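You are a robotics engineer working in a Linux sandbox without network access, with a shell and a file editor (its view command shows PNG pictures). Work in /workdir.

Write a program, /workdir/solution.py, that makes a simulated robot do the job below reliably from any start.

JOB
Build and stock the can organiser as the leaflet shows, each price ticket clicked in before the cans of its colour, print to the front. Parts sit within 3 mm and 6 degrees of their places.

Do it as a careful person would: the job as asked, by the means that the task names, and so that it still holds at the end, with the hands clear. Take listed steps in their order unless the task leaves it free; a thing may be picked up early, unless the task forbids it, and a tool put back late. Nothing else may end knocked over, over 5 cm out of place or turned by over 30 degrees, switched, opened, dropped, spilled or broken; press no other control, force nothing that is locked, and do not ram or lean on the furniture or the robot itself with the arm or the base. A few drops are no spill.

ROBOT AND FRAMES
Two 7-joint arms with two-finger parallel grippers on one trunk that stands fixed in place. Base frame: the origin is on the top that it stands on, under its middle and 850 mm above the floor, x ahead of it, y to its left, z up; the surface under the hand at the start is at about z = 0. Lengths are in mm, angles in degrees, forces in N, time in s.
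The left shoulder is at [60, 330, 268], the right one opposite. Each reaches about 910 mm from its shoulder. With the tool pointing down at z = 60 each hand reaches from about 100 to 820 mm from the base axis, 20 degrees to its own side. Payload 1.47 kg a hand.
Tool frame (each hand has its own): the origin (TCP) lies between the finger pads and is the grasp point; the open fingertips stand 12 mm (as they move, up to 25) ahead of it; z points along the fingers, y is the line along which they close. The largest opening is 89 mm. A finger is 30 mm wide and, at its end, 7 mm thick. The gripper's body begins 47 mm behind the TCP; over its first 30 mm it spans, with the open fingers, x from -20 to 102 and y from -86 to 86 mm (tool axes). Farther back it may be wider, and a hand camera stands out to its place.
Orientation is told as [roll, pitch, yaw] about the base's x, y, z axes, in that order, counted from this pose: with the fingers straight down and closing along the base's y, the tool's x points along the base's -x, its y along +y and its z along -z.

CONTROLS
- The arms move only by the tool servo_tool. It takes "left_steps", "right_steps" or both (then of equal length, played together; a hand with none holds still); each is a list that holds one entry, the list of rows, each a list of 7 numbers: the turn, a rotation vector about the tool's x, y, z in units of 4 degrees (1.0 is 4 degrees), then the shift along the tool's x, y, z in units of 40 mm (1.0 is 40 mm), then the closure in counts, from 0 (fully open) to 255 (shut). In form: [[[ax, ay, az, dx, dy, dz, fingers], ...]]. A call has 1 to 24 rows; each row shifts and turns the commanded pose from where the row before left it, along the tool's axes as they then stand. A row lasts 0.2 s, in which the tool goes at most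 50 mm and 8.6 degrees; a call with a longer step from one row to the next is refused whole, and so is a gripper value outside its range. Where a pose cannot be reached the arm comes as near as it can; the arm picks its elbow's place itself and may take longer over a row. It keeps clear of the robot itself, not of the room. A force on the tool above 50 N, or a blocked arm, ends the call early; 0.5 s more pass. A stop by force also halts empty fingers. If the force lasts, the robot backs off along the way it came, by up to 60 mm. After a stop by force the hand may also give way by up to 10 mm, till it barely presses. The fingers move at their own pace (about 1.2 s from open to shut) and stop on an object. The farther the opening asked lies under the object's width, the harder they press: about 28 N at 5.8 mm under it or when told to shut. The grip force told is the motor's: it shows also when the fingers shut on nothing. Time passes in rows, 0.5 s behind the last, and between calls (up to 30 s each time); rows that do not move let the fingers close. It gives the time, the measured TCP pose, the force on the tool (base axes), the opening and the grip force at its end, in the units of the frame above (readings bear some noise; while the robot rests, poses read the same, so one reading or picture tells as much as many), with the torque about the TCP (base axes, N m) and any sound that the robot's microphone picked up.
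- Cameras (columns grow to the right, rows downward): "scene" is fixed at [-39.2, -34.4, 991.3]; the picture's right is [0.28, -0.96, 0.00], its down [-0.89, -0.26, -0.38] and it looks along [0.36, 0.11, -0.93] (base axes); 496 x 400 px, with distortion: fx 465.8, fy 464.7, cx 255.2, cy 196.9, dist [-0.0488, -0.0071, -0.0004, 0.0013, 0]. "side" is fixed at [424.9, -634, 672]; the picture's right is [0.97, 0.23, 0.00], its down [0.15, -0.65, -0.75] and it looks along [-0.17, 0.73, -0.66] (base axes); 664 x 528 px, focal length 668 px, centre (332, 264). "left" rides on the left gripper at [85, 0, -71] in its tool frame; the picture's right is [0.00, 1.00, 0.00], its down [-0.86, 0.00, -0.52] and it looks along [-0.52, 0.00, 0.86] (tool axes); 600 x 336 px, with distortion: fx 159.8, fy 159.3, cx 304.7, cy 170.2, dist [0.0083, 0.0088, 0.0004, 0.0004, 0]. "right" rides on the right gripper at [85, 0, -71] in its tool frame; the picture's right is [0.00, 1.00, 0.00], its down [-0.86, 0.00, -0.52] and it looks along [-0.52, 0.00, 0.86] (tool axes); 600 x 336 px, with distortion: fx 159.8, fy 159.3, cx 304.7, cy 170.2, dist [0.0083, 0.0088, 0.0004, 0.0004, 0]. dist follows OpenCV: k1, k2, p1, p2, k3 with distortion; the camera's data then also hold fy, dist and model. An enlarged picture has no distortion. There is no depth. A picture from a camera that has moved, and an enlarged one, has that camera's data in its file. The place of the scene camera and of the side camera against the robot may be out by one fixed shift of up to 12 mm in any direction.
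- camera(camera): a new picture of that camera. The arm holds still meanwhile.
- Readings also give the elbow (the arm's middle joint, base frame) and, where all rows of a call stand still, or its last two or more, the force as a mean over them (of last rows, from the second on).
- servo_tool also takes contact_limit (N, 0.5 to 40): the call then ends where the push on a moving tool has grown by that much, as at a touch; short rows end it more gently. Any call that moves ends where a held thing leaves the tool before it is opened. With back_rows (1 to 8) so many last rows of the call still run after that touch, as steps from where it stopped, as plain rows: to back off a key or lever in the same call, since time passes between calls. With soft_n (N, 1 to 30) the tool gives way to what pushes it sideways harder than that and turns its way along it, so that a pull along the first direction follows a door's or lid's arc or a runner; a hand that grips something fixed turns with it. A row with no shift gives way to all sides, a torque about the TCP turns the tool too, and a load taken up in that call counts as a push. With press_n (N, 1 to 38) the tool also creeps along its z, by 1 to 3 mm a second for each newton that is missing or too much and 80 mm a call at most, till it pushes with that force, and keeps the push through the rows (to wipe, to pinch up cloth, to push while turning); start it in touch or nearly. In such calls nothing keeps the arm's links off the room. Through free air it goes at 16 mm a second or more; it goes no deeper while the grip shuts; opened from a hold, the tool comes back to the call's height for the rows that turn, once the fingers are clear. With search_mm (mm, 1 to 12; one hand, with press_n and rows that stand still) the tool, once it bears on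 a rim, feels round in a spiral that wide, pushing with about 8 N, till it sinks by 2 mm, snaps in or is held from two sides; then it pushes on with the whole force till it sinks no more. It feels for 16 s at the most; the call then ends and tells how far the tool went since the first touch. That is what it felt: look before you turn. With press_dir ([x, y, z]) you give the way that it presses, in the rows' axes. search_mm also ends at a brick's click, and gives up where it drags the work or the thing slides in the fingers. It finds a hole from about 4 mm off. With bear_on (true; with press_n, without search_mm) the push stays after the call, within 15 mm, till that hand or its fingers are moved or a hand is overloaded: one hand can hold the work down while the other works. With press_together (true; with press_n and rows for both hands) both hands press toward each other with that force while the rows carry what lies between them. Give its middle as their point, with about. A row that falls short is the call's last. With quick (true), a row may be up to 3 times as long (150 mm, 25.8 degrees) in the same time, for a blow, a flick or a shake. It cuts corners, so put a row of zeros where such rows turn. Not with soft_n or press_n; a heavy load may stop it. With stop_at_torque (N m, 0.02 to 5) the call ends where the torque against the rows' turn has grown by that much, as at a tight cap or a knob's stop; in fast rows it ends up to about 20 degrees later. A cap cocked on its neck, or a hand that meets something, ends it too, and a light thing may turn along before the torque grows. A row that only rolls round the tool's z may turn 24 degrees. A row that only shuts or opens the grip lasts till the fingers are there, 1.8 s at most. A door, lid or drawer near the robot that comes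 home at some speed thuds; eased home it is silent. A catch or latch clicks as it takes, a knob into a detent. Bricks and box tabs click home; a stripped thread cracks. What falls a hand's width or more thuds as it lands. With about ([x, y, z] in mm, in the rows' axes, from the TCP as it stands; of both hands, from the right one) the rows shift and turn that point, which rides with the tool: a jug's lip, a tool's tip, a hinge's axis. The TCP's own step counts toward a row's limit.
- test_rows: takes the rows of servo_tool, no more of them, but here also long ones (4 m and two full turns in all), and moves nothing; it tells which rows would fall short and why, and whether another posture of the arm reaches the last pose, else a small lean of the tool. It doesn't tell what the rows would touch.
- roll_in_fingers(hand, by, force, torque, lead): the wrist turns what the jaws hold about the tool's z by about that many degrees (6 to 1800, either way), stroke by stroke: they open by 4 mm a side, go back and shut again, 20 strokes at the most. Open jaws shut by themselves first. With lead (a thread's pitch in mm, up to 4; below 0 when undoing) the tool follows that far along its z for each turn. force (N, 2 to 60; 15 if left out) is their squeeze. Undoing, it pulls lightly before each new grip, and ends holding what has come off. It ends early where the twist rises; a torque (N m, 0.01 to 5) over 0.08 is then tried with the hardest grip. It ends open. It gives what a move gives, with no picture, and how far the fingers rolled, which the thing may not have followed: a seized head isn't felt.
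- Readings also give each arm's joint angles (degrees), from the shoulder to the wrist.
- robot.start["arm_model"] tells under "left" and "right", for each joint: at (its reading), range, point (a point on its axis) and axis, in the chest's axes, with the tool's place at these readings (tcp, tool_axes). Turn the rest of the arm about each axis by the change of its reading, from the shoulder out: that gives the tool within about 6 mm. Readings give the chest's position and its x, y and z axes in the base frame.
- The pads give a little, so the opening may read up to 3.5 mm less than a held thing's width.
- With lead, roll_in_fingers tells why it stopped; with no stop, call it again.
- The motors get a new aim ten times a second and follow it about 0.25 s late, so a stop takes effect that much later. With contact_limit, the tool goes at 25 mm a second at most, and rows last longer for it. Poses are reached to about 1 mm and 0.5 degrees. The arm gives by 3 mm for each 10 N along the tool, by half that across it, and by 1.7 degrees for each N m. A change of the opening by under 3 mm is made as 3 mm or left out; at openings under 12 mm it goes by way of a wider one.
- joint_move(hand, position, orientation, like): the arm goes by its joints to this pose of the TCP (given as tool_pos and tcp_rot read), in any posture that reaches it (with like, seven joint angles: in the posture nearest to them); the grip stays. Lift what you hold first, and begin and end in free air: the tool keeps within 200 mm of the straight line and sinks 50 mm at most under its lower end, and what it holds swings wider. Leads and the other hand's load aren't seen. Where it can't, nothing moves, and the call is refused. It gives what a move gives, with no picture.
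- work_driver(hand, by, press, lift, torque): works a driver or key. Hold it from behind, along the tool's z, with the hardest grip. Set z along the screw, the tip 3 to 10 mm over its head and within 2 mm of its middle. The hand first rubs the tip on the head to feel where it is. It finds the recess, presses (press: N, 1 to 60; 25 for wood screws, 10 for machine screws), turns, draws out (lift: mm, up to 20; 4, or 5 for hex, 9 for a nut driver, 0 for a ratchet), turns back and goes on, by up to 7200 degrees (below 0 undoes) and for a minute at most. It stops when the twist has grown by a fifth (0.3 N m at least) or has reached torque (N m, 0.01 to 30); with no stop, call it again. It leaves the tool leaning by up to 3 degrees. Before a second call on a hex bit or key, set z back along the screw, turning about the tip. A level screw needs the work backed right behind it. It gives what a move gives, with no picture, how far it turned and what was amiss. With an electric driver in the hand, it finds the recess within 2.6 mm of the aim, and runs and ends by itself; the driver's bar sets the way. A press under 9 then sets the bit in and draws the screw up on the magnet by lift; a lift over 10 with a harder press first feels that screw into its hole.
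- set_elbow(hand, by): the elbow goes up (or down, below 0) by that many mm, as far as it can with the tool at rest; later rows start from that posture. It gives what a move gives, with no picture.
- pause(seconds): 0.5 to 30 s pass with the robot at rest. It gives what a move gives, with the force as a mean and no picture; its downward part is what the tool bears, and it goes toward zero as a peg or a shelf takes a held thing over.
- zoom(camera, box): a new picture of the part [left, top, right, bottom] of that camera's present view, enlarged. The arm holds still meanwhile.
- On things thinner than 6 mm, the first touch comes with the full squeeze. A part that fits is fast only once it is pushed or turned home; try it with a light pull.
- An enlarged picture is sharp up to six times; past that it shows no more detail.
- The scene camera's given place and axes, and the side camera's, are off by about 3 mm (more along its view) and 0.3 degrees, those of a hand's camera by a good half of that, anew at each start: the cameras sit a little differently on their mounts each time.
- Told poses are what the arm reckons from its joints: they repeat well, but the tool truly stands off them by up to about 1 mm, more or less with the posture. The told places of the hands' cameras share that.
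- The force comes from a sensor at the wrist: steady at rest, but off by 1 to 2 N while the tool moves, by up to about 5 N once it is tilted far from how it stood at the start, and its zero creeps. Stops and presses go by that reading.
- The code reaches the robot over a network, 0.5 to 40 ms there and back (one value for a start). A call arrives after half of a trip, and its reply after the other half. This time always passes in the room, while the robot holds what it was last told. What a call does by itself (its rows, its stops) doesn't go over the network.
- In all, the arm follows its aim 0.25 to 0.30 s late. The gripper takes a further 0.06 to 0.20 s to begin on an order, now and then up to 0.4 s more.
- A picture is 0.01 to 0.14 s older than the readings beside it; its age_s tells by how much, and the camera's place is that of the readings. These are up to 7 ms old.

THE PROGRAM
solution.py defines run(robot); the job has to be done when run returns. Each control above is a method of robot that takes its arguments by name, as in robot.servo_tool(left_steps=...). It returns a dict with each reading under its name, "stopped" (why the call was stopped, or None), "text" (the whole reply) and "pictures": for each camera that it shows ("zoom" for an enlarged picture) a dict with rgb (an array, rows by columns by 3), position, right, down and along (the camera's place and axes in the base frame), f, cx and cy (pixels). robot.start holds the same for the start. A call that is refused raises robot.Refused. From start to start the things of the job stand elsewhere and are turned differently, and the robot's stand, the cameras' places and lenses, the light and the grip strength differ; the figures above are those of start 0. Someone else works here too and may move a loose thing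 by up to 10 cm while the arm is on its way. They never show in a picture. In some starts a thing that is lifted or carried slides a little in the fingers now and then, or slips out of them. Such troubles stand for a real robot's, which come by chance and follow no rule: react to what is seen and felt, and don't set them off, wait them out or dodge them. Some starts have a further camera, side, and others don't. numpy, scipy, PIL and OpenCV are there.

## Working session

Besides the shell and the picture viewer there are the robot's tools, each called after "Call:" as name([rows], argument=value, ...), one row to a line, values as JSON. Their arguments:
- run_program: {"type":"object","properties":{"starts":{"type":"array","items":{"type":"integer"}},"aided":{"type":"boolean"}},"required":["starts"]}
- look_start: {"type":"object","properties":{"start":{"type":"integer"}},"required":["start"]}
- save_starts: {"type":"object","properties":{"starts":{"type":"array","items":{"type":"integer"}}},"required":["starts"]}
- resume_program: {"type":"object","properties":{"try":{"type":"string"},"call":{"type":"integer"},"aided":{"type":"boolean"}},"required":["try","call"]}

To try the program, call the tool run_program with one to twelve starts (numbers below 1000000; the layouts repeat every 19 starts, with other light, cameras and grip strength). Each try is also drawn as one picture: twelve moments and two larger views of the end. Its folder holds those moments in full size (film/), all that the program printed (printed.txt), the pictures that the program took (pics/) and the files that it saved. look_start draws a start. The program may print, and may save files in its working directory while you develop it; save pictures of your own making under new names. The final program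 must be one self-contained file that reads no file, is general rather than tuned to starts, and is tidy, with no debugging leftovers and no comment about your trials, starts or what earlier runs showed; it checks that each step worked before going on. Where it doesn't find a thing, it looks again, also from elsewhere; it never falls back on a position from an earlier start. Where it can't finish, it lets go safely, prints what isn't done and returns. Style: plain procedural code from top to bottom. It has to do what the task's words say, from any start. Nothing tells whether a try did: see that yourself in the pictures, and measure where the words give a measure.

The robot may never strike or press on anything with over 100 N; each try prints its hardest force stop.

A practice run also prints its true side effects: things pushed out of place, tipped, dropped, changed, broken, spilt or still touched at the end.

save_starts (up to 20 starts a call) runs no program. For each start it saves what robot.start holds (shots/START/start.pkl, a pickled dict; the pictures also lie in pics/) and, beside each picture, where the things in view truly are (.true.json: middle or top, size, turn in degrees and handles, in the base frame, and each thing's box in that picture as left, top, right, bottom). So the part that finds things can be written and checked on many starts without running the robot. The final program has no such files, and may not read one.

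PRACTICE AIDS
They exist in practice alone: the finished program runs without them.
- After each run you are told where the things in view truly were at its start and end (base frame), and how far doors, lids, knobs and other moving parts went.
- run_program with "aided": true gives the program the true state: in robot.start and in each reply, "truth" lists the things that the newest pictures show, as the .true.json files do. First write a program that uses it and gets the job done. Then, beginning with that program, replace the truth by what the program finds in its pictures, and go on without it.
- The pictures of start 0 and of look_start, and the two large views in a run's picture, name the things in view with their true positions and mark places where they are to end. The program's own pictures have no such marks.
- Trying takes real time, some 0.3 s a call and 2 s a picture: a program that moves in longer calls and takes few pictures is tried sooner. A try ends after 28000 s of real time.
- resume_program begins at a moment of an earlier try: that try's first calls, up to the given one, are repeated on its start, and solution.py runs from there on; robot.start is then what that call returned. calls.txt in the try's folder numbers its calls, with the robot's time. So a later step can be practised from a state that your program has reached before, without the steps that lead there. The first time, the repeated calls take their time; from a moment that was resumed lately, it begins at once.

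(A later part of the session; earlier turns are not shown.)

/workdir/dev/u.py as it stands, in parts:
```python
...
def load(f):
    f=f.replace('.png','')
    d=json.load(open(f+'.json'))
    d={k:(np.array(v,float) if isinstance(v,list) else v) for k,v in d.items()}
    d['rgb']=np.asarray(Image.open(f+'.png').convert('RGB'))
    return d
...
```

View /workdir/v/a.png

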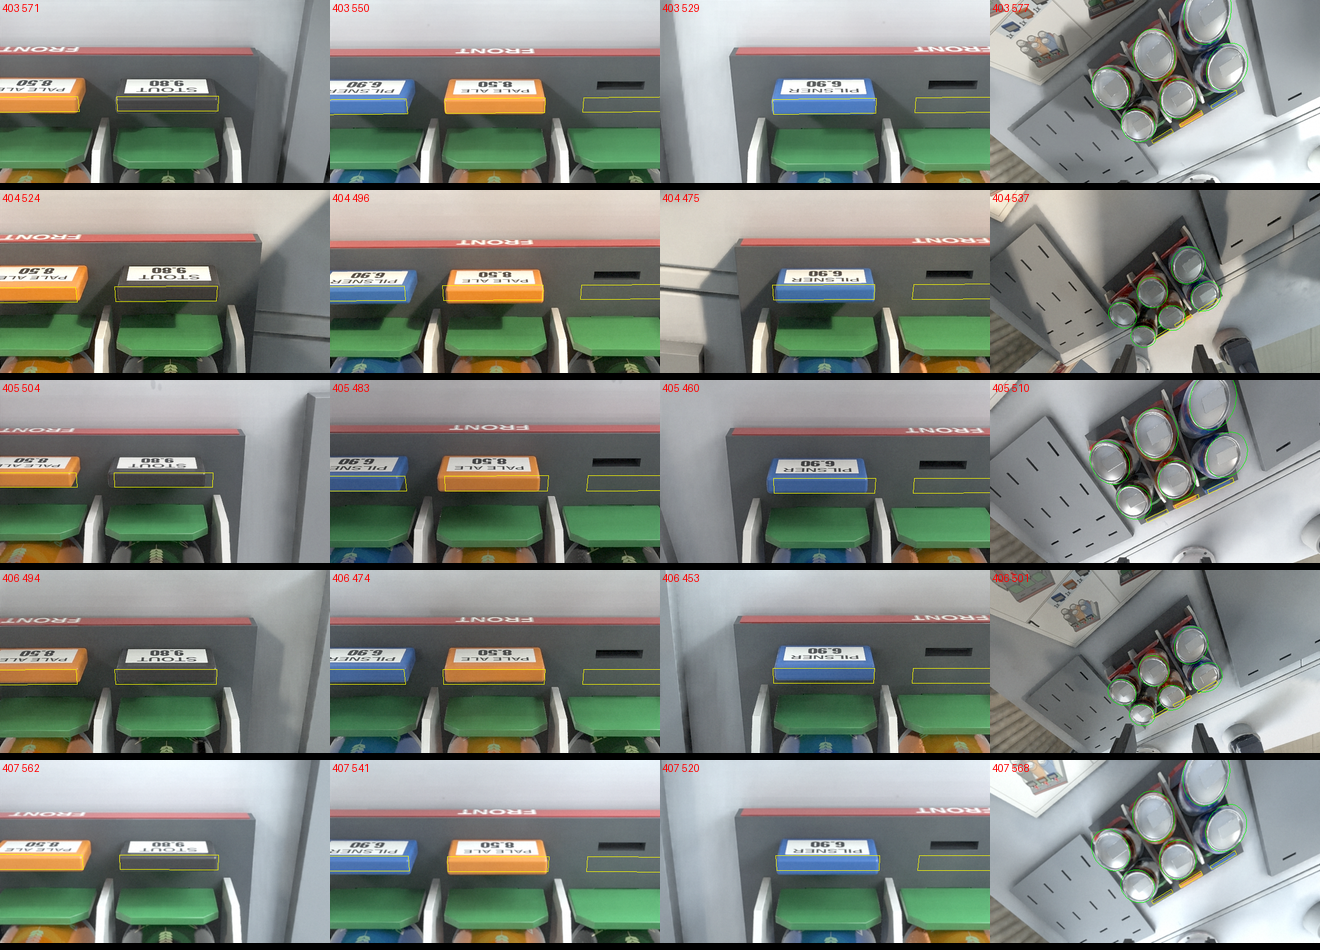

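View /workdir/v/b.png

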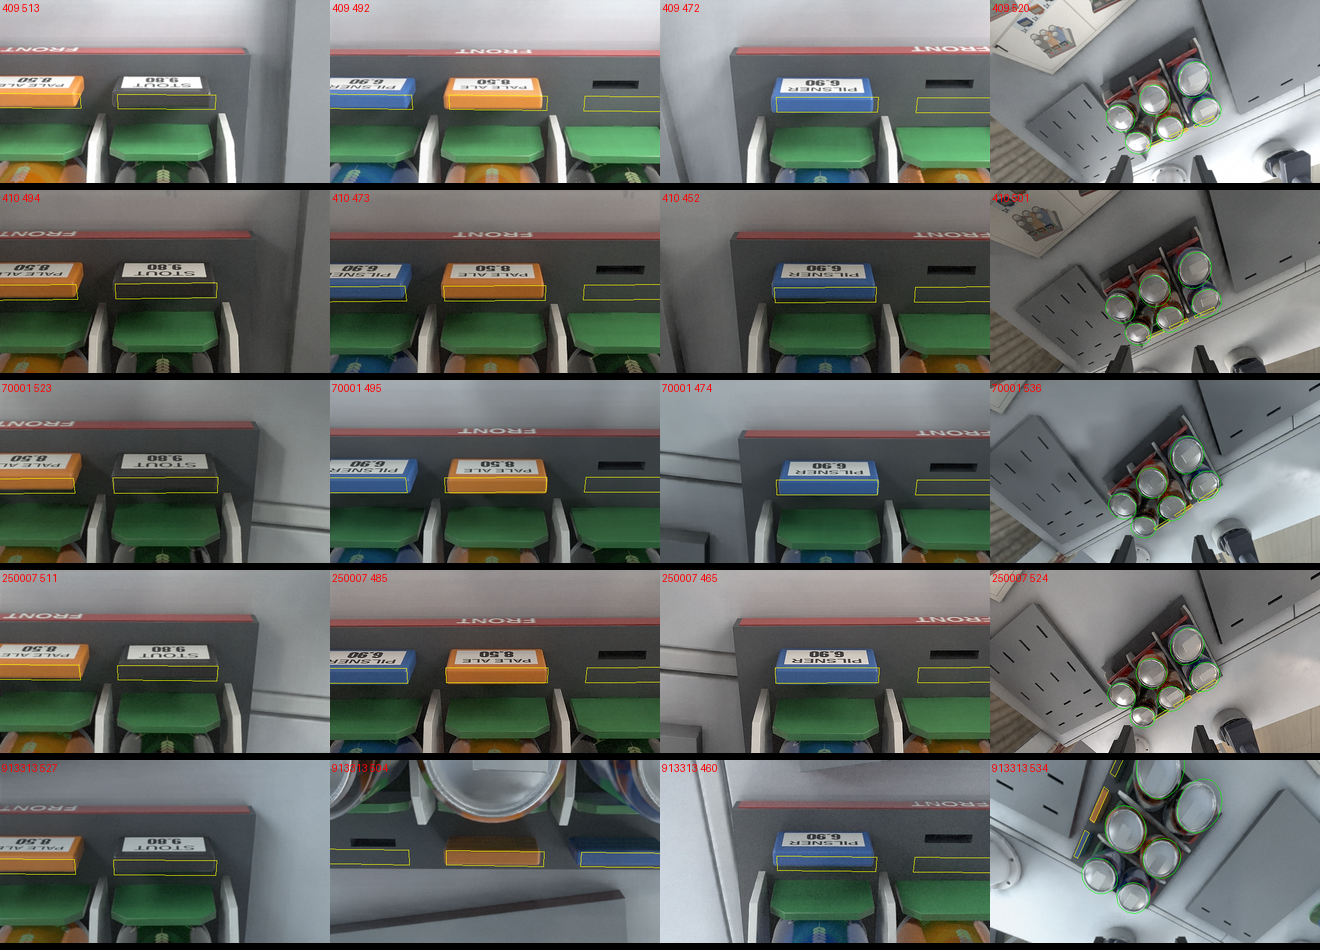

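```bash
cd /workdir && python3 - <<'E'
import json,numpy as np
from PIL import Image,ImageDraw
th=np.radians(-4); R=np.array([[np.cos(th),-np.sin(th),0],[np.sin(th),np.cos(th),0],[0,0,1]]); o=np.array([330,260,18])
ims=[]
for n in (460,483):
    f=f'runs/047_start405/pics/{n}_zoom.png'; c=json.load(open(f[:-3]+'json'))
    def proj(p):
        q=(np.atleast_2d(p)@R.T+o-c['position'])@np.array([c['right'],c['down'],c['along']]).T
        return [tuple(x) for x in q[:,:2]/q[:,2:]*c['f']+(c['cx'],c['cy'])]
    im=Image.open(f).convert('RGB'); im=Image.fromarray((255*(np.asarray(im)/255.)**0.6).astype('uint8')); d=ImageDraw.Draw(im)
    C=((1,1),(1,-1),(-1,-1),(-1,1))
    for y in (66,0,-66):
        d.polygon(proj([(-80+i*3.7,y+j*23.9,30) for i,j in C]),outline='yellow')
        d.polygon(proj([(-80+i*2.3,y+j*12.3,0) for i,j in C]),outline='cyan')
    d.polygon(proj([(-95,113,0),(-95,-113,0),(-60,-113,0),(-60,113,0)]),outline='magenta')
    ims.append(im)
M=Image.new('RGB',(sum(i.width for i in ims),ims[0].height))
for k,i in enumerate(ims): M.paste(i,(k*ims[0].width,0))
M.thumbnail((1400,600)); M.save('v/a.png')
E
for d in runs/046_* runs/047_*; do s=${d##*start}; echo "$s layout $((s%19)) calls $(wc -l < $d/calls.txt) zoom $(grep -c zoom $d/calls.txt) camera $(grep -c camera $d/calls.txt) joint $(grep -c joint_move $d/calls.txt) $(tail -1 $d/calls.txt)"; done
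```

```text
392 layout 12 calls 570 zoom 96 camera 0 joint 124 570 808.7 s joint_move
393 layout 13 calls 459 zoom 78 camera 0 joint 106 459 635.4 s joint_move
394 layout 14 calls 471 zoom 84 camera 0 joint 106 471 656.6 s joint_move
395 layout 15 calls 475 zoom 86 camera 0 joint 105 475 637.0 s joint_move
396 layout 16 calls 741 zoom 122 camera 0 joint 197 741 1185.7 s joint_move
397 layout 17 calls 550 zoom 100 camera 0 joint 118 550 741.9 s joint_move
398 layout 18 calls 493 zoom 83 camera 0 joint 118 493 680.7 s joint_move
399 layout 0 calls 485 zoom 83 camera 0 joint 119 485 671.1 s joint_move
400 layout 1 calls 538 zoom 87 camera 0 joint 136 538 760.0 s joint_move
401 layout 2 calls 506 zoom 84 camera 0 joint 127 506 710.8 s joint_move
402 layout 3 calls 487 zoom 87 camera 0 joint 102 487 662.7 s joint_move
408 layout 9 calls 521 zoom 82 camera 0 joint 142 521 780.8 s joint_move
250007 layout 5 calls 518 zoom 88 camera 0 joint 127 518 716.0 s joint_move
403 layout 4 calls 530 zoom 94 camera 0 joint 110 530 711.7 s joint_move
404 layout 5 calls 508 zoom 88 camera 0 joint 123 508 692.9 s joint_move
405 layout 6 calls 487 zoom 87 camera 0 joint 99 487 642.8 s joint_move
406 layout 7 calls 475 zoom 85 camera 0 joint 108 475 644.5 s joint_move
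407 layout 8 calls 519 zoom 90 camera 0 joint 110 519 702.5 s joint_move
409 layout 10 calls 481 zoom 85 camera 0 joint 112 481 634.7 s joint_move
410 layout 11 calls 457 zoom 80 camera 0 joint 105 457 620.8 s joint_move
70001 layout 5 calls 511 zoom 86 camera 0 joint 122 511 699.4 s joint_move
913313 layout 2 calls 486 zoom 81 camera 0 joint 123 486 699.3 s joint_move
```

View /workdir/v/a.png

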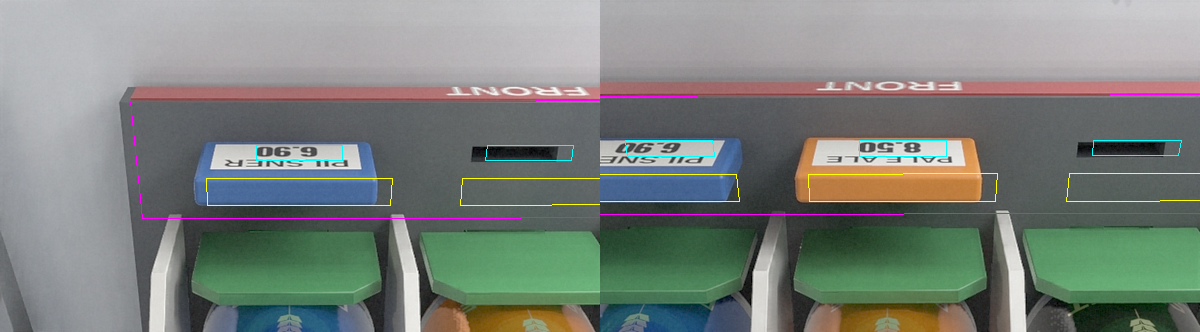

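```bash
cd /workdir && cmp solution.py runs/047_start403/solution.py && cmp solution.py runs/046_start392/solution.py && echo "identical to the tried file"; grep -n -E "open\(|pickle|truth|imwrite|\.save\(|np\.load" solution.py | head
```

```text
identical to the tried file
```

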